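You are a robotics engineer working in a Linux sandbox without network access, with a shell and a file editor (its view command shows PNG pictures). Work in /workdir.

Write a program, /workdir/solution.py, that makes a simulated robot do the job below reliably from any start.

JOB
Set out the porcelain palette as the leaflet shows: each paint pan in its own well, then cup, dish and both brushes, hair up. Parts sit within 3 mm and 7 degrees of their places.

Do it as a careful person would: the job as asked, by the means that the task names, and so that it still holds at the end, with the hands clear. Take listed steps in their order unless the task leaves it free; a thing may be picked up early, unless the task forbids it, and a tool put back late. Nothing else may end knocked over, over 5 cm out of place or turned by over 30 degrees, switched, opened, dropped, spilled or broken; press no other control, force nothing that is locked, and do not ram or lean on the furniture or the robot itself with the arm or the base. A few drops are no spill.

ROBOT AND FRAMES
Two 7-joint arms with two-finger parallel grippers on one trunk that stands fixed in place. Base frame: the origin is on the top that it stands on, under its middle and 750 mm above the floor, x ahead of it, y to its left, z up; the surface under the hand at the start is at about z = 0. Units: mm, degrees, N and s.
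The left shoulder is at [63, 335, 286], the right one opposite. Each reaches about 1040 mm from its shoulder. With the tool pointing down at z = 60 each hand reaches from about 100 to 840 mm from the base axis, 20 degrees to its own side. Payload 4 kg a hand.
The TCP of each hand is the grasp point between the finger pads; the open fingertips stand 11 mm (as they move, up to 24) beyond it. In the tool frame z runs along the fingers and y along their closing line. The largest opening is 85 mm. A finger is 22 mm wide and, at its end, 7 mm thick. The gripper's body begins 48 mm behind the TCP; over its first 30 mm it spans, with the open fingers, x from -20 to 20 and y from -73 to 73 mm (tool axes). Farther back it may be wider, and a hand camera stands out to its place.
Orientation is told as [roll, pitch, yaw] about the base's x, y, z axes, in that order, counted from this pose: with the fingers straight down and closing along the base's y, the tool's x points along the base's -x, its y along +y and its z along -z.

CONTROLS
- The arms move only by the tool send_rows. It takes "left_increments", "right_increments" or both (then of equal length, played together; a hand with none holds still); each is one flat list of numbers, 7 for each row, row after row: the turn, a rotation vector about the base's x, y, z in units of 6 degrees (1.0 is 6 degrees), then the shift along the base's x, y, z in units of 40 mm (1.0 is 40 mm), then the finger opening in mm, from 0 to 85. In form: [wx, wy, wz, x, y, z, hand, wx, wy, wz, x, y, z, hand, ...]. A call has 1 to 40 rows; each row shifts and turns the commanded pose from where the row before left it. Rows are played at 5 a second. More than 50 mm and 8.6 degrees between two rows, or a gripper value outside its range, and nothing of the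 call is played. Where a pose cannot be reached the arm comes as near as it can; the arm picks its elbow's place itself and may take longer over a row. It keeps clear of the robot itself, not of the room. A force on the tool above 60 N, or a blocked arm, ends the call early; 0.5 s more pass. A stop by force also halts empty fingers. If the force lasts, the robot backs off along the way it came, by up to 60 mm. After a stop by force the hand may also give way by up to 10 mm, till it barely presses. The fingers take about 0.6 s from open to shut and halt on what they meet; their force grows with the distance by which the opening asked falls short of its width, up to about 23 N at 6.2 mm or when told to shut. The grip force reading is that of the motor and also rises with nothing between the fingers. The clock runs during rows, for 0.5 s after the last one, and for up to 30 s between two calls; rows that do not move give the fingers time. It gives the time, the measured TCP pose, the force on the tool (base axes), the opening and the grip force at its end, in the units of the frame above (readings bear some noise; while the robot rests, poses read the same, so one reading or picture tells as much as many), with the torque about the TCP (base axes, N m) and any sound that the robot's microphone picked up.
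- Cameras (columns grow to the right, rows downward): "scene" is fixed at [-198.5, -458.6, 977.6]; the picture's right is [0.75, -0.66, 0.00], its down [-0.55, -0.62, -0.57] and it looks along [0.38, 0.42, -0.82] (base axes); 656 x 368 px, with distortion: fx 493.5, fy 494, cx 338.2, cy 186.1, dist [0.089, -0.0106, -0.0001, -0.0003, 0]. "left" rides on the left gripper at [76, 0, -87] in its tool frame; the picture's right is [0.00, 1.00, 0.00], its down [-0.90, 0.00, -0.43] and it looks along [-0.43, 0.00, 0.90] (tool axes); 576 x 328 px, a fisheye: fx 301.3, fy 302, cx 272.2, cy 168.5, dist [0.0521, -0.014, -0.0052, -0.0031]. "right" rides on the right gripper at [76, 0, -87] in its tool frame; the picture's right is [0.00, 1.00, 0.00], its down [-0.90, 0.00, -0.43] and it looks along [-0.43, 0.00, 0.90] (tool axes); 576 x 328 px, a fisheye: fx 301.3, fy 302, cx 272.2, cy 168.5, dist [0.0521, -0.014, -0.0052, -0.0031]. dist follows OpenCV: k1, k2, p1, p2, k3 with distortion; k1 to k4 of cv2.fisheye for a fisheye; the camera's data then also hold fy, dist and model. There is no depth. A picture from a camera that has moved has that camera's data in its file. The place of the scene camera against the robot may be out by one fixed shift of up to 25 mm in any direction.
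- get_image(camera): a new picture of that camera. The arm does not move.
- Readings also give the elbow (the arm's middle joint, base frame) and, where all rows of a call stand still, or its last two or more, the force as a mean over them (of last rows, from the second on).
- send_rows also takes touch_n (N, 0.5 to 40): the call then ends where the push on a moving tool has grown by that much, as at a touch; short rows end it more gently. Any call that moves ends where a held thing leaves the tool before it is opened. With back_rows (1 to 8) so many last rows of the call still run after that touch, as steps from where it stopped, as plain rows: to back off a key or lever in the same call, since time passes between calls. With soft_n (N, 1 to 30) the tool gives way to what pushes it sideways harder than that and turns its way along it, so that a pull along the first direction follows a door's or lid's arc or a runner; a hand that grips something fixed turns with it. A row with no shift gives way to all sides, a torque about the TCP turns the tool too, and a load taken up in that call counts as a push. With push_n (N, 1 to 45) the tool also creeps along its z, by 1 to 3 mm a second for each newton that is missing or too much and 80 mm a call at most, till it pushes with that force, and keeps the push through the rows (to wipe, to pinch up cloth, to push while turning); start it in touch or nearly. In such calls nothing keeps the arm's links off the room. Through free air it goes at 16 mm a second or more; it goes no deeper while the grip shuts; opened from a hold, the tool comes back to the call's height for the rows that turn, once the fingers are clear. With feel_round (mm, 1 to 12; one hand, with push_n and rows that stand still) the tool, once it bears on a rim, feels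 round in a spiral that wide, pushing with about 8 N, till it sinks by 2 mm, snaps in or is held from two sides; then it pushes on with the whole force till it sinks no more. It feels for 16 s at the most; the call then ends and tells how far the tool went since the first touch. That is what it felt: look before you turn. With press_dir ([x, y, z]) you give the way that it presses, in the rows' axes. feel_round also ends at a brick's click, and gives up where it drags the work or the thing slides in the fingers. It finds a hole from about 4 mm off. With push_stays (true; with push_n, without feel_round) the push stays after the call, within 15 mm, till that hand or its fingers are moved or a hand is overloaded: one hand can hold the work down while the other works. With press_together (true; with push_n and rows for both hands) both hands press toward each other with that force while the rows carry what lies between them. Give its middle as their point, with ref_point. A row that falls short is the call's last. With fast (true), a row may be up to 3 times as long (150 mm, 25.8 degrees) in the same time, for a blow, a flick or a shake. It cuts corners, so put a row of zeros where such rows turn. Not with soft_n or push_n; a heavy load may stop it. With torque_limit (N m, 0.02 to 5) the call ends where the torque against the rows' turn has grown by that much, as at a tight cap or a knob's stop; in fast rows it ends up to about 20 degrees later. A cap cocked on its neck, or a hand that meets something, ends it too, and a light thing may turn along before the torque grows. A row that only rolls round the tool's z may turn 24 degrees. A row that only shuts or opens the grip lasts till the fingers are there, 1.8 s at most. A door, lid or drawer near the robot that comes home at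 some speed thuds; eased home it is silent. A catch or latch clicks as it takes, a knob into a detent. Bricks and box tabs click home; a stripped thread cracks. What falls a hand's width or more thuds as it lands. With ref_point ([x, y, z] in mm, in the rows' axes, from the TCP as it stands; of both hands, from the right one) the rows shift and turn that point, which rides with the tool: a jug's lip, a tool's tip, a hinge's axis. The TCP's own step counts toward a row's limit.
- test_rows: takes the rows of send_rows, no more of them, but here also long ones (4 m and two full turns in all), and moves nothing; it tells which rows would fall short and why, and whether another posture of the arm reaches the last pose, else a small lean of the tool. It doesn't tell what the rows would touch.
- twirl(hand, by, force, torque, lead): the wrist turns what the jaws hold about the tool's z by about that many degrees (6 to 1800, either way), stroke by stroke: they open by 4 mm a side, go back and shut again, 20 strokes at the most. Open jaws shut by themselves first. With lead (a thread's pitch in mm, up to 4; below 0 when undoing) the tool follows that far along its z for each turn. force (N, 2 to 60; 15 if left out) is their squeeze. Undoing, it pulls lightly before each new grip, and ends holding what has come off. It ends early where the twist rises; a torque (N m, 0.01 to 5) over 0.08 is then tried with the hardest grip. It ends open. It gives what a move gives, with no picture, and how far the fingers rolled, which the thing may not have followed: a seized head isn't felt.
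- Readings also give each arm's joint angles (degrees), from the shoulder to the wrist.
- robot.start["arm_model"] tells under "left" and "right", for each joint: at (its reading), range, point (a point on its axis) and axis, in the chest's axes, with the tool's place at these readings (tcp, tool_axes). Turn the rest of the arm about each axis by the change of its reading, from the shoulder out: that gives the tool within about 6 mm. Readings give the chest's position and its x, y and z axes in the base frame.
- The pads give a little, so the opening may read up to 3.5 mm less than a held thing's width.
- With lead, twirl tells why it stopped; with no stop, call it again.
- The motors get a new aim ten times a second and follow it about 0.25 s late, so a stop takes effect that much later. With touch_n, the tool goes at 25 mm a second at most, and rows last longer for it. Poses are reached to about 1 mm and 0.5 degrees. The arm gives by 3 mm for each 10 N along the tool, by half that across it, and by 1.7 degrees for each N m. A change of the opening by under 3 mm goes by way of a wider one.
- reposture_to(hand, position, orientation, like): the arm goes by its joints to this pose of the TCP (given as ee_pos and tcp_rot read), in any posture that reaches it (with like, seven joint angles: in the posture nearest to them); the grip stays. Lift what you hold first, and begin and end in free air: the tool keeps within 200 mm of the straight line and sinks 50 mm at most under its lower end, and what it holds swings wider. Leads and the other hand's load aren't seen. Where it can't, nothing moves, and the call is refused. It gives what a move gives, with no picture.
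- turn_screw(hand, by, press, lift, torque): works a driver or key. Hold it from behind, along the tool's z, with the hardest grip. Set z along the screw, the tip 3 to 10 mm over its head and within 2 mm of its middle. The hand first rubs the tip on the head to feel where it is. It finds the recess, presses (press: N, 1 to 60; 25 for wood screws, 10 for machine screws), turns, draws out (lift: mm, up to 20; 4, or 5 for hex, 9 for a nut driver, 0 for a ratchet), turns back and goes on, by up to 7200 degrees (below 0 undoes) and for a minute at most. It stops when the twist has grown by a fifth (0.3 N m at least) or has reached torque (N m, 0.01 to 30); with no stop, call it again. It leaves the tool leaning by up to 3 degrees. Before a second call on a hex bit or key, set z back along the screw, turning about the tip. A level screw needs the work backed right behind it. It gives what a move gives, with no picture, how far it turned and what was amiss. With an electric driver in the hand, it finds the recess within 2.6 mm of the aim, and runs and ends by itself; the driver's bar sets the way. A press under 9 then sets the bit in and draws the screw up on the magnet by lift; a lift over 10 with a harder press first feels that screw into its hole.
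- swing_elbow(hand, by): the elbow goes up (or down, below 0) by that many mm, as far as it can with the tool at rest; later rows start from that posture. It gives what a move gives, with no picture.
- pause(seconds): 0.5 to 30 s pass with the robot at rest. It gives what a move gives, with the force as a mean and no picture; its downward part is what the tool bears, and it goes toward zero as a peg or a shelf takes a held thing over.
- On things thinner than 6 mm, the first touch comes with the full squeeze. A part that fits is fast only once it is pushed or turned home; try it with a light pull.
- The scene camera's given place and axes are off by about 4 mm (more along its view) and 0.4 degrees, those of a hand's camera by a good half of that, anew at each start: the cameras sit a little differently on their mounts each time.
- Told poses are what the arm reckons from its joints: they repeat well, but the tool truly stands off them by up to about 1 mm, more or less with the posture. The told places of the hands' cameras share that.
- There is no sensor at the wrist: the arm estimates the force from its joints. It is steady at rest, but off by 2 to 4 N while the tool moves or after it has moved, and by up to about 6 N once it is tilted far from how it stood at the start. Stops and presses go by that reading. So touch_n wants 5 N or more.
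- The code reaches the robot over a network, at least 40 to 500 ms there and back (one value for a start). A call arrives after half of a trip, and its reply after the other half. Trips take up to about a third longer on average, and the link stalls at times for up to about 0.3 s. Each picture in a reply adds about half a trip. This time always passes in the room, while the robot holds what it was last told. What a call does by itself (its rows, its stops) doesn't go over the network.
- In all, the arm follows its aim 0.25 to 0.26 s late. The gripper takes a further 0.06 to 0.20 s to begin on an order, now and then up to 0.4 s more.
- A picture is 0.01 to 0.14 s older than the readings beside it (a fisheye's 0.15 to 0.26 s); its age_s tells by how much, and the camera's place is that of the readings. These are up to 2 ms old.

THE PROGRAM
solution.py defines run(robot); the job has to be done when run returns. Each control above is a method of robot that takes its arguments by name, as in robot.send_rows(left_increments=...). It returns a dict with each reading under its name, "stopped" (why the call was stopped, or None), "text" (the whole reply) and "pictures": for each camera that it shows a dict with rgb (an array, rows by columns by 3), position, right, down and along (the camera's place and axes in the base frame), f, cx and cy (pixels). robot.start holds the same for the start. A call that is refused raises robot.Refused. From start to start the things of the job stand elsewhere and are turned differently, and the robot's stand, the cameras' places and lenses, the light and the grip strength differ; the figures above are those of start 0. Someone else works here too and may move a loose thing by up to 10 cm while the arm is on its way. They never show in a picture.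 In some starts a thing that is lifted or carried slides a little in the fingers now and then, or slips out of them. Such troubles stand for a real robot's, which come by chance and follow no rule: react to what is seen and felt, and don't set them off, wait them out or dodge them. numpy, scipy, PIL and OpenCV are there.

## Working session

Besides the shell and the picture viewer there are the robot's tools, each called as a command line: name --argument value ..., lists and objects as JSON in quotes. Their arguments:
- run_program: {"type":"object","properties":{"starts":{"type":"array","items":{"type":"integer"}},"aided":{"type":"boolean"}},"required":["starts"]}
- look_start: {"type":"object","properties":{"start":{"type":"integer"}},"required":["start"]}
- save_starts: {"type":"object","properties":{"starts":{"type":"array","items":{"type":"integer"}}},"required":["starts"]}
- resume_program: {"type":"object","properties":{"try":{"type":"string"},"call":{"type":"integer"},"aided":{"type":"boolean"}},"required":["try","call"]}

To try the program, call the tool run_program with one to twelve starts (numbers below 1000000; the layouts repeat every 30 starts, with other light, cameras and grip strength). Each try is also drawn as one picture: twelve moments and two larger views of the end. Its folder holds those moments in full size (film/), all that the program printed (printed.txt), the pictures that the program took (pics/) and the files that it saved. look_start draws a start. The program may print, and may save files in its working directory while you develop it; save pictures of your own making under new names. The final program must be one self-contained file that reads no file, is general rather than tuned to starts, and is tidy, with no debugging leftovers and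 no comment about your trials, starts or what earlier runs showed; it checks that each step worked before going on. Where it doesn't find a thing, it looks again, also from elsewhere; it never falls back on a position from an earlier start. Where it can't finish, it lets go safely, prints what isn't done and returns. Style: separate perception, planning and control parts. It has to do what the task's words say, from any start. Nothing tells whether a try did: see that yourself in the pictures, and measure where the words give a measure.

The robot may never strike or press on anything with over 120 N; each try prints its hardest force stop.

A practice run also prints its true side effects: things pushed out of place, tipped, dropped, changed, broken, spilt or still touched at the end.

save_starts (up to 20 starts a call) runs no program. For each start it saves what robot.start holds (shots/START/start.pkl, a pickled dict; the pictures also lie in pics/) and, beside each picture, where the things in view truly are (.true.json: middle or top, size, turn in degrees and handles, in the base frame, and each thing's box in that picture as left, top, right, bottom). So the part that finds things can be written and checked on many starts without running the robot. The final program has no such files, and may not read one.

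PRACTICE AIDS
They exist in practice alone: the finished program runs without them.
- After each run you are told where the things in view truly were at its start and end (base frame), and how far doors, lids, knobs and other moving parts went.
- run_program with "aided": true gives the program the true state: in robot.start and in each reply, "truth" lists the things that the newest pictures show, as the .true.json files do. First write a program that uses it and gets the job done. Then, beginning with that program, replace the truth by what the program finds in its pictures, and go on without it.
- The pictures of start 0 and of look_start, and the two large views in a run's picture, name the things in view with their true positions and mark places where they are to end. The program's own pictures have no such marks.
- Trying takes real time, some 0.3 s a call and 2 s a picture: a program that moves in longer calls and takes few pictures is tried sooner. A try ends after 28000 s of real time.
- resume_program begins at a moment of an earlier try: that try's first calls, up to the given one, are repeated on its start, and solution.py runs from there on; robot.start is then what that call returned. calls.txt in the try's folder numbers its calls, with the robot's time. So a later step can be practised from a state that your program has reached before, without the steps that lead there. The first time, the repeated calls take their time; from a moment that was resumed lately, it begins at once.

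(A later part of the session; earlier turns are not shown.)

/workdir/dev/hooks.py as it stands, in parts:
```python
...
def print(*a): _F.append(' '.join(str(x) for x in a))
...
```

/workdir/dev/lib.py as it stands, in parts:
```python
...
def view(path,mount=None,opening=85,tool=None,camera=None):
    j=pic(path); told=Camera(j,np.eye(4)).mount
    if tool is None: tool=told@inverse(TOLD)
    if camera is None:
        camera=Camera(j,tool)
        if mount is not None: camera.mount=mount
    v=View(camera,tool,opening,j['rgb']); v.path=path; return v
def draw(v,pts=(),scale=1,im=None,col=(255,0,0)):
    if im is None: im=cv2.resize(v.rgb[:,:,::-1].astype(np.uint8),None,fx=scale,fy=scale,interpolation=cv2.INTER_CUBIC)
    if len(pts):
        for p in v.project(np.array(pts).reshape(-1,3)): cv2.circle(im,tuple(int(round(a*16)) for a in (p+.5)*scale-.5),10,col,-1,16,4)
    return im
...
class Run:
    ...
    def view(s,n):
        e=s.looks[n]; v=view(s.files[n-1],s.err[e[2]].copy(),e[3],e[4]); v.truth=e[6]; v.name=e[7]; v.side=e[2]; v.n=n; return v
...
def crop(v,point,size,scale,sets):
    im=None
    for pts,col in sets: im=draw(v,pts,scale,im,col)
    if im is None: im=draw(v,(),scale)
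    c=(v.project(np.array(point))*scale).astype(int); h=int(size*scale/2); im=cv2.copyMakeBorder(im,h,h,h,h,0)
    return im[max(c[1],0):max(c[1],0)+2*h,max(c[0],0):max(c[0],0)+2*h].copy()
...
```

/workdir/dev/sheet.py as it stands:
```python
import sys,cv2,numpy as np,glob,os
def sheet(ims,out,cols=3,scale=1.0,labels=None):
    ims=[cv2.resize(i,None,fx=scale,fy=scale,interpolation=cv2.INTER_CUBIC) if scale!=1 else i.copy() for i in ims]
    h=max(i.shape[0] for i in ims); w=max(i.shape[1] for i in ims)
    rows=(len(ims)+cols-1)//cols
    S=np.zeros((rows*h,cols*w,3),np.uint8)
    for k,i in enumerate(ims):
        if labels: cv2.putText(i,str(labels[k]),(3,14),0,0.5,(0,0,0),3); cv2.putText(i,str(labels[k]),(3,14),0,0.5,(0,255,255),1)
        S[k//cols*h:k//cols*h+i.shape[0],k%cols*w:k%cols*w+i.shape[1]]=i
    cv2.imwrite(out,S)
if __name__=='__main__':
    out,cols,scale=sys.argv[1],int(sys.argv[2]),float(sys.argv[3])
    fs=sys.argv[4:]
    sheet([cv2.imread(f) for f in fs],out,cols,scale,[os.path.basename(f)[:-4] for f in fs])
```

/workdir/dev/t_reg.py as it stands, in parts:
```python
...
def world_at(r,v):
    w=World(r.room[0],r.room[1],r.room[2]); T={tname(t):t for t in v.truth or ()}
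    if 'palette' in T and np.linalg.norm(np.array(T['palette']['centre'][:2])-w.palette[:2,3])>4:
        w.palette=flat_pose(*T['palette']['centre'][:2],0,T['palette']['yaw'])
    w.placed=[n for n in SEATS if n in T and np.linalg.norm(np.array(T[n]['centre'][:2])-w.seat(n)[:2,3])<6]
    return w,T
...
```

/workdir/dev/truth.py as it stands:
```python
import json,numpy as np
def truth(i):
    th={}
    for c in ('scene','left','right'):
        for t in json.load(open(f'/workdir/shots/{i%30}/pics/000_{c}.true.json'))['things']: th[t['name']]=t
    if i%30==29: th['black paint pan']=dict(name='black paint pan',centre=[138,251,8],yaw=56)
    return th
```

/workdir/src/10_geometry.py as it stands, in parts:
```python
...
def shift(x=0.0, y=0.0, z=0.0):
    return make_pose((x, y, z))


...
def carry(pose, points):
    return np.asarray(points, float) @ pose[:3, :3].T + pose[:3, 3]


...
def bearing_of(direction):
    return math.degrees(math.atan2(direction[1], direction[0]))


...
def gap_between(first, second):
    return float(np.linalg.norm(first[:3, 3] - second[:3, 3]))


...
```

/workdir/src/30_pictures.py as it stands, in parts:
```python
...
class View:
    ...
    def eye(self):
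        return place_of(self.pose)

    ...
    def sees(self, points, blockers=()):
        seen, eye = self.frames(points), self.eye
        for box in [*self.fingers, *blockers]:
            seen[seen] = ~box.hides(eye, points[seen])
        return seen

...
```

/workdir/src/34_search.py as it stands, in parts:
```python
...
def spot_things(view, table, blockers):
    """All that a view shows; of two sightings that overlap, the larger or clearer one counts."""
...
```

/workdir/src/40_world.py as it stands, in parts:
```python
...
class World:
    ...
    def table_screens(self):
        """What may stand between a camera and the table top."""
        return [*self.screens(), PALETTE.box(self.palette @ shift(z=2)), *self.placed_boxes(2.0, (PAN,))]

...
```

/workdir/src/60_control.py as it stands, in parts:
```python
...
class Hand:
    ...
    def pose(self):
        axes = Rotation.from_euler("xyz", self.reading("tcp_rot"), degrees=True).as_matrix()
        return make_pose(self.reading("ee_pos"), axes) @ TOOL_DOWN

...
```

```bash
cd /workdir && cat dev/hooks.py dev/lib.py dev/brief.py dev/t_reg.py dev/ed.py dev/build.py dev/exp.py; ls runs | tail -40
```

```text
# ---- dev hooks
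import pickle as _pk, time as _time, traceback as _tb
_LOG=[]; _STATE={'n':0,'t':0}; _F=[]
np.set_printoptions(suppress=True,precision=2,linewidth=220)
_print=print
def print(*a): _F.append(' '.join(str(x) for x in a))
def _six(a,b):
    d=inverse(a)@b; return np.r_[d[:3,3],Rotation.from_matrix(d[:3,:3]).as_rotvec(degrees=True)]
def _true(v,name):
    words=name.split()
    for t in v.truth or ():
        if all(w in t['name'] for w in words): return t
def _look2(self):
    r=self.robot.get_image(camera=self.side); _STATE['n']+=1
    v=View(self.camera,self.pose,self.width,r["pictures"][self.side]['rgb']); v.n=_STATE['n']; v.truth=r.get('truth'); v.side=self.side
    _LOG.append(('look',v.n,self.side,self.width,self.pose,self.camera.mount.copy(),v.truth,_STATE.get('name')))
    for t in v.truth or ():
        o=_POS.get(t['name']); _POS[t['name']]=t
        if o and np.linalg.norm(np.subtract(o['centre'],t['centre']))>4 and not all(w in t['name'] for w in _STATE.get('carried','-').split()): print('   MOVED pic',v.n,t['name'],o['centre'],o['yaw'],'->',t['centre'],t['yaw'],t['tilt'])
    return v
_POS={}
Hand.look=_look2
_send=Hand.send
def _send2(self,rows,**o):
    s=_send(self,rows,**o); _STATE['t']=self.reply['time_s']
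    if s and (('touch_n' not in o and 'push_n' not in o) or 'as much as was asked' not in s and 'sank' not in s): print('   STOP',self.side,_STATE['t'],s,self.stance,self.width)
    for k in self.reply:
        if 'sound' in k and self.reply[k]: print('   SOUND',_STATE['t'],self.reply[k])
    return s
Hand.send=_send2
def _cf2(self,path):
    class R:
        Refused=self.robot.Refused
        def test_rows(_,**k):
            t=real.test_rows(**k)
            if 'every row is in reach' not in t: print('   cannot follow',self.side,self.stance.round(),'to',np.round(path[-1]),len(path),np.round(self.reading('joint angles')),str(t.get('text',t))[:260].replace('\n',' '))
            return t
    real=self.robot; self.robot=R()
    try: return _cf(self,path)
    finally: self.robot=real
_cf=Hand.can_follow; Hand.can_follow=_cf2
_unw=Hand.unwind
def _unw2(self):
    j=np.round(self.reading('joint angles')); _unw(self); print('   unwind',self.side,j,np.round(self.reading('joint angles')))
Hand.unwind=_unw2
def _note(self,what,*f):
    if what=='held':
        v,hand,fit=f; load=hand.load; new=inverse(v.tool)@fit.pose; first=not hasattr(load,'seen'); _STATE['carried']=_STATE['name']; load.seen=1; what='gripped' if first else 'over seat'
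        t=_true(v,_STATE['name']); k=load.part.kind
        tr='' if t is None else ('true-est',carry(inverse(v.tool),t['centre'])-carry(new,Z*k.size[2]/2),'tilt',t['tilt'])
        print('  ',what,'pic',v.n,'w',hand.width,'d',(new-load.held)[:3,3],turn_between(load.held,new),fit.agreeing,fit.in_view,*tr)
        _LOG.append((what,v.n,k.name,load.held.copy(),new,self.world.palette.copy(),list(self.world.placed)))
    elif what=='placed':
        t=_true(f[0],f[1]); print('   placed pic',f[0].n,f[2],t and (carry(inverse(self.world.seat(f[1])),t['centre']),t['tilt']))
        _LOG.append((what,f[0].n,f[1],self.world.palette.copy(),list(self.world.placed)))
    elif what=='lost':
        print('   lost pic',f[0].n,f[1].stance,_true(f[0],_STATE['name']))
    else: print('  ',what,*[x[:70] if isinstance(x,str) else x for x in f])
Job.note=_note
_pick=Job.pick_up
def _pick2(self,hand,grasp):
    print('   pick',hand.side,grasp.stance,grasp.opening,'pic',_STATE['n'],'j3',hand.reading('joint angles')[2]); _LOG.append(('pick',_STATE['n'],grasp.part.kind.name,grasp.part.pose.copy())); return _pick(self,hand,grasp)
Job.pick_up=_pick2
_so=Job.set_out
def _so2(self,name,*a):
    print(name,_STATE['t']); _STATE['name']=name; return _so(self,name,*a)
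Job.set_out=_so2
_cc=Job.calibrate_camera
def _cc2(self,side):
    _cc(self,side); print('   cal',side,self.world.palette[:3,3],round(yaw_of(self.world.palette),2),self.hands[side].camera.mount[:3,3])
Job.calibrate_camera=_cc2
_fp=fit_pose; _LAST=[]
def fit_pose(*a,**k):
    f=_fp(*a,**k); _LAST.append(f); del _LAST[:-3]; return f
_sp=World.sight_palette
def _sp2(self,view,blockers=()):
    old=self.palette; p=_sp(self,view,blockers); a,b=_LAST[-2:]
    print('   pal',a.agreeing,a.in_view,b.agreeing,b.in_view,None if p is None else _six(old,p)); return p
World.sight_palette=_sp2
_se=World.seating
def _se2(self,view,name):
    r=_se(self,view,name); f=_LAST[-1]; print('   seating',name,r,f.agreeing,f.in_view,_six(self.seat(name),f.pose)); return r
World.seating=_se2
_run=run
def run(robot):
    jobs=[]; init=Job.__init__
    def init2(self,r): init(self,r); jobs.append(self)
    Job.__init__=init2
    try: _run(robot)
    except BaseException: print(_tb.format_exc()); _print('CRASH')
    w=jobs[0].world
    _pk.dump((_LOG,w and (w.table,w.leaflet,w.palette)),open('log.pkl','wb')); print('END',_STATE['t'],w and len(w.placed),'cpu',round(_time.process_time()))
    open('log.txt','w').write('\n'.join(_F)+'\n')
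import glob,json,sys,time,pickle
sys.path.insert(0,'/workdir/dev')
exec(''.join(open(f).read() for f in sorted(glob.glob('/workdir/src/*.py'))),globals())
from truth import truth
from sheet import sheet
np.set_printoptions(suppress=True,precision=2,linewidth=200)
TOLD=make_pose((76,0,-87),Rotation.from_matrix(np.array([[0,1,0],[-.9042,0,-.427],[-.427,0,.9042]]).T).as_matrix())
def pic(path):
    path=path.replace('.png',''); j=json.load(open(path+'.json')); j['rgb']=cv2.imread(path+'.png')[:,:,::-1].copy(); return j
def view(path,mount=None,opening=85,tool=None,camera=None):
    j=pic(path); told=Camera(j,np.eye(4)).mount
    if tool is None: tool=told@inverse(TOLD)
    if camera is None:
        camera=Camera(j,tool)
        if mount is not None: camera.mount=mount
    v=View(camera,tool,opening,j['rgb']); v.path=path; return v
def draw(v,pts=(),scale=1,im=None,col=(255,0,0)):
    if im is None: im=cv2.resize(v.rgb[:,:,::-1].astype(np.uint8),None,fx=scale,fy=scale,interpolation=cv2.INTER_CUBIC)
    if len(pts):
        for p in v.project(np.array(pts).reshape(-1,3)): cv2.circle(im,tuple(int(round(a*16)) for a in (p+.5)*scale-.5),10,col,-1,16,4)
    return im
def box_points(b,n=25):
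    P=[]
    for ax in range(3):
        for s in itertools.product((1,-1),(1,-1)):
            for t in np.linspace(-1,1,n):
                q=list(s); q.insert(ax,t); P.append(np.array(q)*b.half)
    return carry(b.pose,P)
def outline_points(v,kind,pose,filled=()):
    sh=partial(palette_shape,filled) if kind is PALETTE else SHAPES[kind]
    return carry(pose,visible_edges(v,sh,pose,())[0][:,0])
class Run:
    def __init__(s,d):
        d='/workdir/runs/'+d; s.d=d; s.log,s.room=pickle.load(open(d+'/log.pkl','rb'))
        s.files=[f for f in sorted(glob.glob(d+'/pics/*.png'),key=lambda f:int(f.split('/')[-1].split('_')[0])) if '/000_' not in f and 'scene' not in f]
        s.looks={e[1]:e for e in s.log if e[0]=='look'}
        s.err={e[2]:e[5] for e in s.looks.values()}
    def view(s,n):
        e=s.looks[n]; v=view(s.files[n-1],s.err[e[2]].copy(),e[3],e[4]); v.truth=e[6]; v.name=e[7]; v.side=e[2]; v.n=n; return v
    def of(s,what): return [e for e in s.log if e[0]==what]
KINDS={k.name:k for k in (PAN,CUP,DISH,BRUSH)}
def crop(v,point,size,scale,sets):
    im=None
    for pts,col in sets: im=draw(v,pts,scale,im,col)
    if im is None: im=draw(v,(),scale)
    c=(v.project(np.array(point))*scale).astype(int); h=int(size*scale/2); im=cv2.copyMakeBorder(im,h,h,h,h,0)
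    return im[max(c[1],0):max(c[1],0)+2*h,max(c[0],0):max(c[0],0)+2*h].copy()
def six(a,b):
    d=inverse(a)@b; return np.r_[d[:3,3],Rotation.from_matrix(d[:3,:3]).as_rotvec(degrees=True)]
import sys,glob,re
for d in sorted(glob.glob(f'/workdir/runs/{sys.argv[1]}_start*'),key=lambda d:int(d.split('start')[1])):
    L=open(d+'/log.txt').read().splitlines(); out=[]
    felt=sum(l.startswith('   felt') for l in L); touch=sum(l.startswith('   touch') for l in L)
    L=[l for l in L if 'as much as was asked' not in l]
    for i,l in enumerate(L):
        if l.startswith('Traceback'): out+=[x.strip()[:110] for x in L[i:] if 'solution.py' not in x and '^^' not in x and '~~' not in x][-7:-2]; break
        if re.match(r'[a-z ]+: ',l) and not l.startswith(' ') or any(k in l for k in ('STOP','SOUND','lost','MOVED','Giving','Not parked','Not done')) or re.match(r'   seating .* (False|None)',l): out.append(l.strip()[:170])
    short=[]
    for o in out:
        if short and short[-1][0]==o: short[-1][1]+=1
        else: short.append([o,1])
    print(d.split('/')[-1],L[-1],f'felt {felt}/{touch}'); [print('    ',o,f'x{n}' if n>1 else '') for o,n in short]
from lib import *
from multiprocessing import Pool
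def tname(t):
    n=t['name']
    return n.replace(' paint','') if 'pan' in n else 'cup' if 'cup' in n else 'dish' if 'dish' in n else n.split()[0]+' brush' if 'brush' in n else 'palette' if 'palette' in n else n
def tpose(t):
    k=SEATS[tname(t)][0]; c=np.array(t['centre'],float)
    if k is BRUSH: return None
    return flat_pose(c[0],c[1],c[2]-k.size[2]/2,t['yaw'])
def world_at(r,v):
    w=World(r.room[0],r.room[1],r.room[2]); T={tname(t):t for t in v.truth or ()}
    if 'palette' in T and np.linalg.norm(np.array(T['palette']['centre'][:2])-w.palette[:2,3])>4:
        w.palette=flat_pose(*T['palette']['centre'][:2],0,T['palette']['yaw'])
    w.placed=[n for n in SEATS if n in T and np.linalg.norm(np.array(T[n]['centre'][:2])-w.seat(n)[:2,3])<6]
    return w,T
def one(d):
    r=Run(d); out=[]; stats=np.zeros(4,int)
    for n,l in r.looks.items():
        if l[3]<25 or not l[6]: continue
        v=r.view(n); w,T=world_at(r,v); sc=w.table_screens()
        S=spot_things(v,w.table,sc); used=set()
        for name,t in T.items():
            if name not in SEATS or name in w.placed: continue
            k=SEATS[name][0]; c=np.array(t['centre'],float)
            m=[s for s in S if s.kind is k and np.linalg.norm(carry(s.pose,Z*k.size[2]/2)[:2]-c[:2])<8]
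            used|={id(s) for s in m}
            if k is BRUSH or c[2]>k.size[2]/2+2: continue
            p=tpose(t)
            others=[SEATS[o][0].box(tpose(u)) for o,u in T.items() if o!=name and o in SEATS and 'brush' not in o]
            if gap_between(v.pose,p)<330 and v.slant(c)<45 and shows_whole(v,k,p,sc+others):
                stats[0]+=1
                if not m: stats[1]+=1; out.append(f'{d} {n} MISS {name} {gap_between(v.pose,p):.0f} slant {v.slant(c):.0f}')
            if m and k is PAN and PAN_NAMES[m[0].misfits.argmin()]!=name:
                stats[3]+=1; out.append(f'{d} {n} COLOUR {name} as {PAN_NAMES[m[0].misfits.argmin()]} {m[0].misfits[PAN_NAMES.index(name)]:.2f} d {m[0].distance:.0f}')
        for s in S:
            if id(s) not in used and not (s.kind is BRUSH and s.name not in T): stats[2]+=1; out.append(f'{d} {n} GHOST {s.kind.name} {s.pose[:2,3].round()} d {s.distance:.0f}')
    return out,stats
if __name__=='__main__':
    ds=[d.split('/')[-1] for a in sys.argv[1:] for d in sorted(glob.glob(f'/workdir/runs/{a}*'))]
    with Pool(2) as p: R=p.map(one,ds,1)
    for o,s in R: [print(x) for x in o[:14]]
    print('expected, missed, ghosts, colour',sum(s for o,s in R))
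def edit(p,*pairs):
    p='/workdir/'+p; s=open(p).read()
    for a,b in pairs:
        if isinstance(a,tuple):
            i=s.index(a[0]); j=s.index(a[1],i) if a[1] else len(s); s=s[:i]+b+s[j:]
        else:
            assert s.count(a)==1,(p,a,s.count(a)); s=s.replace(a,b)
    open(p,'w').write(s)
import glob,sys
s=''.join(open(f).read() for f in sorted(glob.glob('/workdir/src/*.py')))
if '--dev' in sys.argv: s+=open('/workdir/dev/hooks.py').read()
compile(s,'solution.py','exec'); open('/workdir/solution.py','w').write(s); print(len(s.splitlines()),'lines')
import glob,sys
s=''.join(open(f).read() for f in sorted(glob.glob('/workdir/src/*.py')))+open(sys.argv[1]).read()
compile(s,'solution.py','exec'); open('/workdir/solution.py','w').write(s)
003_start3
004_start3
005_start3
006_start0
006_start1
006_start10
006_start11
006_start13
006_start14
006_start21
006_start24
006_start25
006_start29
006_start5
006_start8
007_start0
007_start3
008_start0
009_start0
009_start3
010_start0
010_start10
010_start11
010_start3
010_start5
010_start8
011_start8
012_start0
012_start11
012_start12
012_start13
012_start15
012_start18
012_start2
012_start23
012_start28
012_start5
012_start6
012_start8
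```

```bash
cd /workdir && grep -n -A32 '^purple pan [0-9]' runs/012_start6/log.txt | head -60 | cut -c1-230; cat runs/012_start6/printed.txt | tail -20; ls runs/012_start6 runs/012_start6/film
```

```text
42:purple pan 247.2
43-   pick left [ 77.46 426.09  28.47  79.03 -35.  ] 43.0 pic 35 j3 38.3
44-   gripped pic 36 w 21.3 d [ 0.34  0.   -0.08] [-0.   -0.02  0.  ] 23 24 true-est [-0.72  0.16  0.34] tilt 0
45-purple pan: no hand can take it to its place
46-purple pan: no hand can take it to its place
47-purple pan: no hand can take it to its place
48-purple pan: no hand can take it to its place
49-purple pan: no hand can take it to its place
50-blue pan 286.0
51-   pick right [ 309.35 -351.46   33.05    8.77  -10.  ] 43.0 pic 37 j3 -16.9
52-   gripped pic 38 w 20.6 d [-0.41  0.   -0.08] [ 0.   -0.01 -0.  ] 24 26 true-est [0.18 0.01 0.13] tilt 0
53-   over seat pic 39 w 20.6 d [ 0.02 -0.01  0.05] [ 0.    0.04 -0.  ] 24 26 true-est [-0.03  0.3   0.29] tilt 1
54-   pal 274 345 274 345 [-0.05 -0.23  0.02  0.    0.03 -0.06]
55-   touch [-0.21  0.29  0.24  0.05  0.03]
56-   pal 274 362 275 362 [-0.18 -0.82 -0.16 -0.03 -0.03  0.07]
57-   seating blue pan True 40 40 [-0.08 -0.04 -0.12  0.02 -0.03 -1.27]
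58-   placed pic 40 True (array([-0.36,  1.06,  7.5 ]), 0)
59-teal pan 319.5
60-   pick left [441.66 514.52  33.81  51.36 -20.  ] 43.0 pic 41 j3 29.9
61-   gripped pic 42 w 21.3 d [ 0.07 -0.52 -0.53] [-0.05 -0.13  0.04] 25 26 true-est [-0.86  0.19  0.82] tilt 0
62-   over seat pic 43 w 21.3 d [-0.06 -0.02 -0.43] [-0.   -1.41  0.  ] 26 26 true-est [-0.69  0.57  1.22] tilt 0
63-   pal 271 284 271 284 [ 0.37  0.95 -0.1   0.04 -0.06 -0.1 ]
64-   touch [ 0.18 -0.48  6.84  0.03  0.22]
65-   felt [ 0.88  0.52  1.04  0.   -0.28] stopped in row 2 (left hand): it sank and bears again, or is held from
66-   pal 331 342 331 342 [ 0.12  0.16  0.02  0.02 -0.09  0.02]
67-   seating teal pan True 40 40 [ 0.06  0.   -0.17  0.07 -0.09 -0.14]
68-   placed pic 44 True (array([-0.1 , -0.68,  7.5 ]), 0)
69-green pan 350.9
70-   pick right [432.   -41.21  31.5  -54.39   0.  ] 43.0 pic 45 j3 -5.1
71-   gripped pic 46 w 20.6 d [-0.42  0.04  0.04] [0.   0.02 0.  ] 25 26 true-est [ 0.25  0.21 -0.04] tilt 0
72-   over seat pic 47 w 20.6 d [-0.14 -0.11  0.09] [-0.    0.16 -0.  ] 25 26 true-est [ 0.34 -0.3  -0.43] tilt 1
73-   pal 342 351 342 351 [-0.23 -0.18  0.05  0.05 -0.08  0.08]
74-   touch [ 0.38 -0.23 -0.24  0.06  0.04]
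--
115:purple pan 484.0
116-purple pan: no hand can take it to its place
117-purple pan: no hand can take it to its place
118-purple pan: no hand can take it to its place
119-purple pan: no hand can take it to its place
120-purple pan: no hand can take it to its place
121-purple pan: no hand can take it to its place
122-cup 488.6
123-   pick left [345.94 380.64  50.59  30.1  -10.  ] 72.0 pic 65 j3 40.8
124-   gripped pic 66 w 49.3 d [-0.26 -0.11 -0.03] [-0.01 -0.08  0.  ] 58 83 true-est [-0.62  0.34  0.18] tilt 0
125-   over seat pic 67 w 49.3 d [-0.16  0.26  0.77] [-0.02  1.88  0.  ] 45 83 true-est [ 0.77 -0.42 -1.21] tilt 0
126-   pal 195 201 195 201 [-0.74 -0.15  0.01 -0.02 -0.04  0.07]
127-   touch [-0.98  0.5  -0.5  -0.09 -0.27]
128-   pal 334 352 334 352 [-0.27 -0.16 -0.11 -0.02 -0.05 -0.01]
129-   seating cup True 65 84 [-0.    0.07 -0.09 -0.14 -0.12 -0.01]
130-   placed pic 68 True (array([-0.13, -0.63, 25.5 ]), 0)
131-dish 519.4
132-   pick left [317.57 553.55  30.    -0.88   0.  ] 72.0 pic 69 j3 30.7
133-   gripped pic 70 w 50.0 d [0.54 0.17 0.16] [-0.    0.04  0.02] 53 88 true-est [-0.1  -0.09 -0.16] tilt 0
134-   over seat pic 71 w 50.0 d [-0.1   0.04  0.38] [-0.    1.06 -0.  ] 64 89 true-est [-0.01  0.28 -0.24] tilt 0
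135-   pal 213 220 213 220 [ 0.32  0.02 -0.23  0.06 -0.02 -0.  ]
136-   touch [-0.23 -0.55  0.07  0.05  0.38]
137-   pal 241 253 240 253 [ 0.28  0.44 -0.2   0.04  0.02  0.02]
138-   seating dish True 72 92 [ 0.5  -0.15 -0.16  0.05 -0.01 -0.03]
139-   placed pic 72 True (array([-0.39, -0.93, 10.5 ]), 0)
140-red brush 544.6
runs/012_start6:
calls.txt
film
film.png
log.pkl
log.txt
pics
printed.txt
solution.py

runs/012_start6/film:
00_0s.png
01_34s.png
02_60s.png
03_88s.png
04_129s.png
05_163s.png
06_215s.png
07_271s.png
08_339s.png
09_422s.png
10_523s.png
11_625s.png
```

```bash
cd /workdir && grep -n -A22 '^red pan [0-9]' runs/012_start15/log.txt | head -40 | cut -c1-230; echo; grep -n -A70 '^red brush [0-9]' runs/012_start15/log.txt | head -90 | cut -c1-200
```

```text
26:red pan 217.7
27-   pick right [172.97 -19.44  31.5   54.15   0.  ] 43.0 pic 29 j3 -23.3
28-   gripped pic 30 w 21.2 d [ 0.08 -0.   -0.01] [ 0.  0. -0.] 15 24 true-est [-0.51  0.98  0.01] tilt 0
29-   over seat pic 31 w 21.2 d [-0.02 -0.   -0.  ] [ 0.   -0.16 -0.  ] 20 24 true-est [0.41 0.34 0.21] tilt 0
30-   pal 337 359 337 359 [ 0.03 -0.15  0.29 -0.    0.06  0.01]
31-   touch [ 0.14  0.34  4.8   0.24 -0.06]
32-   felt [ 0.24 -3.36 -0.3  -0.25  0.24] None
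33-   pal 329 353 329 353 [ 2.38 -0.19 -0.18 -0.02  0.02  0.09]
34-   seating red pan False 30 40 [ 2.66 -0.77 -0.19 -0.03  0.02  0.24]
35-   placed pic 32 False (array([ 0.68,  0.68, 10.5 ]), 21)
36-pink pan 257.3
37-   pick left [397.02 282.7   31.5  -81.06   0.  ] 43.0 pic 33 j3 9.8
38-   gripped pic 34 w 21.2 d [-0.27  0.01 -0.  ] [ 0. -0. -0.] 10 26 true-est [ 1.1  -0.97 -0.01] tilt 0
39-   over seat pic 35 w 21.2 d [-0.37  0.01  0.24] [ 0.    0.06 -0.  ] 21 26 true-est [ 1.15  1.17 -0.64] tilt 0
40-   pal 247 297 246 296 [-0.19 -0.22 -0.15 -0.    0.05 -0.32]
41-   touch [-0.    0.07 -0.17 -0.33  0.06]
42-   pal 301 334 301 334 [-0.14  0.03 -0.34 -0.05  0.06  0.03]
43-   seating pink pan True 36 40 [ 0.07  0.47 -0.38 -0.02  0.07 -2.16]
44-   placed pic 36 True (array([1.04, 0.72, 7.5 ]), 0)
45-purple pan 285.5
46-   pick left [140.07 521.55  33.05  60.85 -10.  ] 43.0 pic 37 j3 54.2
47-   gripped pic 38 w 20.9 d [ 0.08 -0.05 -0.06] [ 0.  0. -0.] 23 26 true-est [ 0.69  0.23 -0.06] tilt 1
48-   over seat pic 39 w 20.9 d [ 1.06 -0.16  0.99] [ 0.   -0.97 -0.01] 26 28 true-est [-0.93  1.67  0.88] tilt 2

139:red brush 584.9
140-red brush: it isn't where it was seen
141-red brush: it isn't where it was seen
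142-   pick right [ 355.09 -303.61   36.18  -11.55  -38.  ] 30.0 pic 81 j3 -0.5
143-   gripped pic 82 w 8.1 d [-0.37 -0.    0.04] [ 0.    0.01 -0.  ] 9 10 true-est [-0.35  0.02  0.53] tilt 90
144-   over seat pic 83 w 8.1 d [-0.23  0.    0.07] [ 0.    0.09 -0.  ] 4 10 true-est [-0.32  0.5   1.97] tilt 0
145-   pal 77 86 77 86 [ 0.75 -0.1   0.05 -0.01 -0.01  0.25]
146-   touch [-0.25  0.05  0.98  0.    0.1 ]
147-   pal 95 120 96 120 [-0.32  0.29  0.01  0.   -0.01 -0.02]
148-   seating red brush True 30 54 [ 1.35  0.67 -0.24 -0.1  -0.74 -0.  ]
149-   placed pic 84 True (array([ 1.07, -0.63, 89.3 ]), 0)
150-black brush 632.7
151-black brush: it isn't where it was seen
152-black brush: no hand can take it to its place
153-black brush: no hand can take it to its place
154-black brush: no hand can take it to its place
155-black brush: no hand can take it to its place
156-black brush: no hand can take it to its place
157-black brush 640.3
158-black brush: no hand can take it to its place
159-black brush: no hand can take it to its place
160-black brush: no hand can take it to its place
161-black brush: no hand can take it to its place
162-black brush: no hand can take it to its place
163-black brush: no hand can take it to its place
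164-Not done: black brush
165-END 645.4 15 cpu 52
```

```bash
cd /workdir && sed -n 1,5p runs/012_start6/calls.txt | cut -c1-200; awk '{ for(i=1;i<=NF;i++) if ($i+0>247 && $i+0<290) {print; break} }' runs/012_start6/calls.txt | cut -c1-200 | head -40
cat > dev/t_x.py <<'E'
from lib import *
from t_reg import *
r=Run('012_start6')
for n in r.looks:
    v=r.looks[n]
    for t in v[6] or ():
        if 'purple' in t['name'] and n>33: print(n,t)
E
cd dev; python3 t_x.py | head
```

```text
1 2.2 s send_rows
2 9.7 s reposture_to
3 15.0 s reposture_to
4 18.0 s send_rows
5 27.5 s reposture_to
136 247.2 s send_rows
137 247.3 s get_image
138 247.8 s test_rows
139 252.2 s send_rows
140 252.3 s test_rows
141 256.1 s send_rows
142 256.2 s get_image
143 257.0 s test_rows
144 260.8 s send_rows
145 260.9 s test_rows
146 265.2 s send_rows
147 266.2 s send_rows
148 269.0 s send_rows
149 270.5 s send_rows
150 270.6 s get_image
151 271.8 s send_rows
152 271.9 s test_rows
153 276.4 s send_rows
154 277.9 s send_rows
155 279.1 s send_rows
156 280.5 s send_rows
157 282.2 s send_rows
158 282.4 s test_rows
159 286.0 s send_rows
248 422.0 s test_rows
249 425.4 s send_rows
250 425.4 s get_image
251 426.6 s send_rows
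252 428.8 s send_rows
253 430.2 s send_rows
254 433.2 s send_rows
255 434.5 s send_rows
256 436.3 s send_rows
257 436.4 s get_image
258 436.7 s test_rows
259 439.7 s send_rows
260 439.8 s get_image
261 440.3 s test_rows
262 441.2 s send_rows
263 443.8 s send_rows
34 {'name': 'purple paint pan', 'centre': [76.0, 418.0, 8.0], 'size': [21.0, 32.0, 16.0], 'yaw': -13.0, 'tilt': 0, 'foot_top_z': [0.0, 16.0]}
35 {'name': 'purple paint pan', 'centre': [76.0, 418.0, 8.0], 'size': [21.0, 32.0, 16.0], 'yaw': -13.0, 'tilt': 0, 'foot_top_z': [0.0, 16.0]}
36 {'name': 'purple paint pan', 'centre': [76.0, 418.0, 8.0], 'size': [21.0, 32.0, 16.0], 'yaw': -11.0, 'tilt': 0, 'foot_top_z': [0.0, 16.0]}
37 {'name': 'purple paint pan', 'centre': [172.0, 263.0, 16.0], 'size': [21.0, 32.0, 16.0], 'yaw': -90.0, 'tilt': 48, 'foot_top_z': [-1.0, 33.0]}
38 {'name': 'purple paint pan', 'centre': [172.0, 263.0, 16.0], 'size': [21.0, 32.0, 16.0], 'yaw': -90.0, 'tilt': 48, 'foot_top_z': [-1.0, 33.0]}
39 {'name': 'purple paint pan', 'centre': [172.0, 263.0, 16.0], 'size': [21.0, 32.0, 16.0], 'yaw': -90.0, 'tilt': 48, 'foot_top_z': [-1.0, 33.0]}
40 {'name': 'purple paint pan', 'centre': [171.0, 263.0, 16.0], 'size': [21.0, 32.0, 16.0], 'yaw': -90.0, 'tilt': 48, 'foot_top_z': [-1.0, 33.0]}
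41 {'name': 'purple paint pan', 'centre': [171.0, 263.0, 16.0], 'size': [21.0, 32.0, 16.0], 'yaw': -90.0, 'tilt': 48, 'foot_top_z': [-1.0, 33.0]}
42 {'name': 'purple paint pan', 'centre': [171.0, 263.0, 16.0], 'size': [21.0, 32.0, 16.0], 'yaw': -90.0, 'tilt': 48, 'foot_top_z': [-1.0, 33.0]}
43 {'name': 'purple paint pan', 'centre': [171.0, 263.0, 16.0], 'size': [21.0, 32.0, 16.0], 'yaw': -90.0, 'tilt': 48, 'foot_top_z': [-1.0, 33.0]}
```

View /workdir/runs/012_start6/film/07_271s.png

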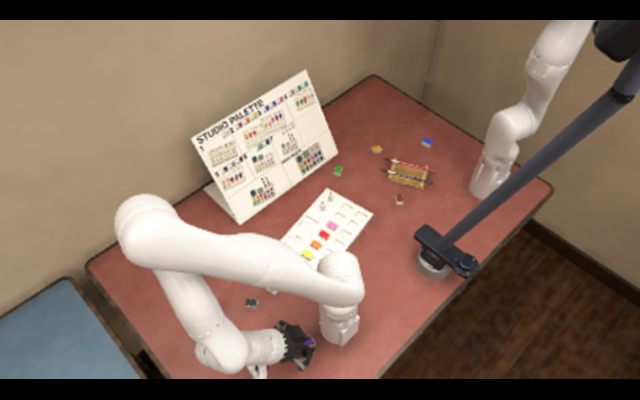

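```bash
cd /workdir/dev && cat > t_x.py <<'E'
from lib import *
from t_reg import *
r=Run('012_start6')
for t in r.looks[36][6]: print(t['name'],t['centre'],t['yaw'],t['tilt'])
print()
for t in r.looks[37][6]: print(t['name'],t['centre'],t['yaw'],t['tilt'])
ims=[]
for n in r.looks:
    v=r.view(n)
    p=np.array([172.,263,10])
    if v.sees(p[None])[0] and gap_between(v.pose,shift(*p))<420:
        im=crop(v,p,70,3,[]); cv2.putText(im,str(n),(3,15),0,.5,(0,255,0)); ims.append(im)
print(len(ims))
ims=ims[:18]+[np.zeros_like(ims[0])]*18
cv2.imwrite('../view/a.png',np.vstack([np.hstack(ims[i*6:i*6+6]) for i in range(3)]))
E
python3 t_x.py
```

```text
porcelain palette [292.0, 150.0, 23.0] -79.0 0
yellow paint pan [264.0, 249.0, 17.0] 101.0 0
orange paint pan [272.0, 209.0, 17.0] 101.0 0
red paint pan [280.0, 169.0, 17.0] -79.0 0
pink paint pan [287.0, 128.0, 17.0] -80.0 0
purple paint pan [76.0, 418.0, 8.0] -11.0 0
blue paint pan [307.0, -352.0, 8.0] -81.0 0
teal paint pan [438.0, 511.0, 8.0] -37.0 0
green paint pan [432.0, -41.0, 8.0] 36.0 0
ochre paint pan [407.0, -202.0, 8.0] 154.0 0
brown paint pan [216.0, -98.0, 8.0] 48.0 0
grey paint pan [260.0, 386.0, 8.0] -78.0 0
black paint pan [265.0, 453.0, 8.0] -52.0 0
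water cup [344.0, 380.0, 25.0] 33.0 0
mixing dish [317.0, 553.0, 10.0] 179.0 0
red mop brush [280.0, -221.0, 20.0] -63.0 90

porcelain palette [292.0, 150.0, 23.0] -79.0 0
yellow paint pan [264.0, 249.0, 17.0] 101.0 0
orange paint pan [272.0, 209.0, 17.0] 101.0 0
red paint pan [280.0, 169.0, 17.0] -79.0 0
pink paint pan [287.0, 128.0, 17.0] -80.0 0
purple paint pan [172.0, 263.0, 16.0] -90.0 48
blue paint pan [307.0, -352.0, 8.0] -81.0 0
teal paint pan [438.0, 511.0, 8.0] -37.0 0
green paint pan [432.0, -41.0, 8.0] 36.0 0
ochre paint pan [407.0, -202.0, 8.0] 154.0 0
brown paint pan [216.0, -98.0, 8.0] 48.0 0
grey paint pan [260.0, 386.0, 8.0] -78.0 0
black paint pan [265.0, 453.0, 8.0] -52.0 0
water cup [344.0, 380.0, 25.0] 33.0 0
mixing dish [317.0, 553.0, 10.0] 179.0 0
red mop brush [280.0, -221.0, 20.0] -63.0 90
23
```

View /workdir/view/a.png

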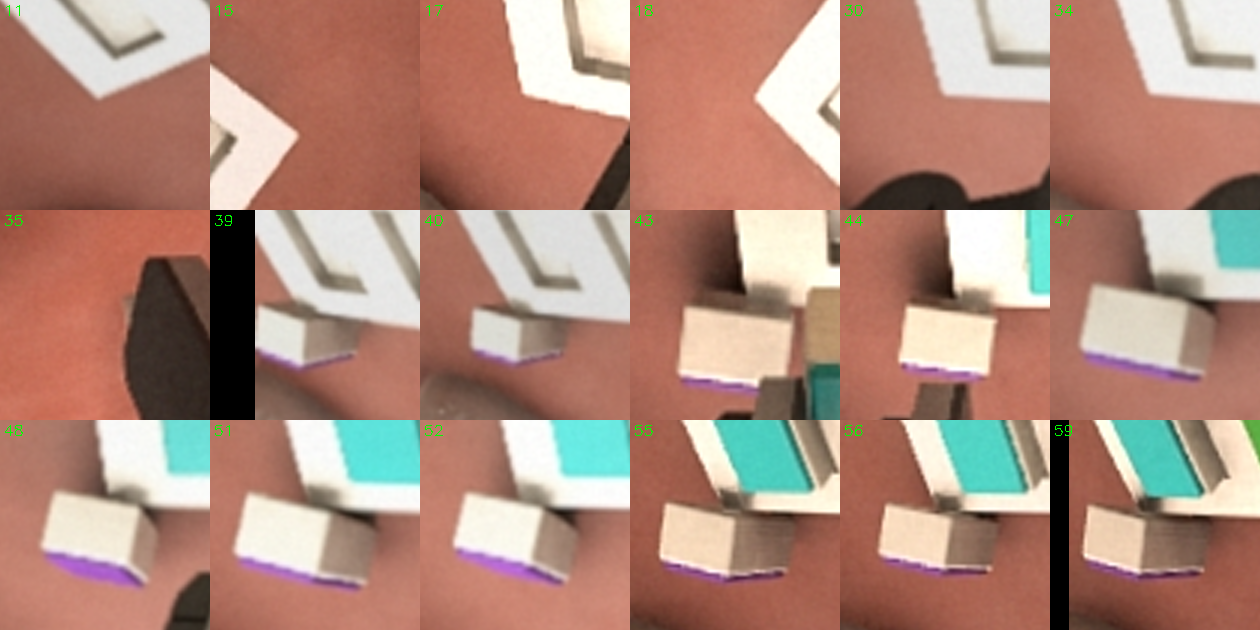

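```bash
cd /workdir/dev && cat > t_x.py <<'E'
from lib import *
from t_reg import *
ims=[]
for d in ('012_start5','012_start13','012_start15'):
    r=Run(d)
    for n,l in r.looks.items():
        if l[7] and 'brush' in l[7] and l[3]>80:
            v=r.view(n); w,T=world_at(r,v); sc=w.table_screens()
            S=[s for s in spot_things(v,w.table,sc)]
            print(d,n,l[7],l[2],v.eye.round(),[(s.name,carry(s.pose,Z*89).round(),round(bearing_of(s.pose[:3,2]))) for s in S],T.get('red brush',{}).get('centre'))
            im=draw(v,[],1); cv2.putText(im,d[9:]+' '+str(n),(3,15),0,.6,(0,255,0),2); ims.append(cv2.resize(im,None,fx=.75,fy=.75,interpolation=cv2.INTER_AREA))
print(len(ims))
ims=ims[:15]+[np.zeros_like(ims[0])]*15
cv2.imwrite('../view/a.png',np.vstack([np.hstack(ims[i*3:i*3+3]) for i in range(5)]))
E
python3 t_x.py
```

```text
012_start5 75 red brush right [ 394. -525.  233.] [('red brush', array([ 331., -526.,   20.]), -6), ('black brush', array([ 334., -475.,   20.]), -4)] [331.0, -525.0, 20.0]
012_start5 79 black brush right [ 397. -474.  233.] [] [420.0, -193.0, 105.0]
012_start5 80 black brush right [ 335. -545.  302.] [] [420.0, -193.0, 105.0]
012_start5 81 black brush right [ 336. -394.  303.] [('black brush', array([ 336., -477.,   20.]), -6)] [420.0, -193.0, 105.0]
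012_start5 82 black brush right [ 399. -474.  232.] [] [420.0, -193.0, 105.0]
012_start5 83 black brush right [ 337. -542.  303.] [] [420.0, -193.0, 105.0]
012_start5 84 black brush right [ 338. -393.  302.] [] [420.0, -193.0, 105.0]
012_start5 85 black brush right [ 400. -459.  302.] [('black brush', array([ 362., -480.,   20.]), -6)] [420.0, -193.0, 105.0]
012_start5 86 black brush right [ 424. -478.  233.] [] [420.0, -193.0, 105.0]
012_start5 87 black brush right [ 363. -547.  303.] [('black brush', array([ 336., -477.,   20.]), -5)] [420.0, -193.0, 105.0]
012_start5 88 black brush right [ 399. -474.  233.] [('black brush', array([ 336., -477.,   20.]), -6)] [420.0, -193.0, 105.0]
012_start13 75 red brush right [ 502. -471.  229.] [('black brush', array([ 437., -447.,   20.]), 10)] [445.0, -497.0, 20.0]
012_start13 76 red brush right [ 448. -586.  299.] [('red brush', array([ 445., -496.,   20.]), 10), ('black brush', array([ 436., -447.,   20.]), 10)] [445.0, -497.0, 20.0]
012_start13 77 red brush right [ 501. -470.  228.] [('black brush', array([ 437., -447.,   20.]), 10)] [445.0, -497.0, 20.0]
012_start13 78 red brush right [ 446. -584.  299.] [('red brush', array([ 445., -496.,   20.]), 10), ('black brush', array([ 437., -447.,   20.]), 10)] [445.0, -497.0, 20.0]
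012_start13 79 red brush right [ 502. -469.  229.] [('red brush', array([ 446., -498.,   20.]), 8), ('black brush', array([ 437., -447.,   20.]), 10)] [445.0, -497.0, 20.0]
012_start15 77 red brush right [ 427. -333.  230.] [('black brush', array([ 379., -257.,   20.]), -11)] [369.0, -307.0, 20.0]
012_start15 78 red brush right [ 394. -250.  299.] [('red brush', array([ 369., -309.,   20.]), -14)] [369.0, -307.0, 20.0]
012_start15 79 red brush right [ 427. -334.  230.] [('black brush', array([ 380., -258.,   20.]), -11)] [369.0, -307.0, 20.0]
012_start15 80 red brush right [ 393. -249.  298.] [('red brush', array([ 370., -309.,   20.]), -14)] [369.0, -307.0, 20.0]
012_start15 81 red brush right [ 427. -334.  229.] [('red brush', array([ 370., -307.,   20.]), -12), ('black brush', array([ 379., -258.,   20.]), -11)] [369.0, -307.0, 20.0]
012_start15 85 black brush right [ 436. -284.  229.] [] [370.0, 51.0, 105.0]
012_start15 86 black brush right [ 401. -203.  300.] [('black brush', array([ 400., -473.,   20.]), 1)] [370.0, 51.0, 105.0]
23
```

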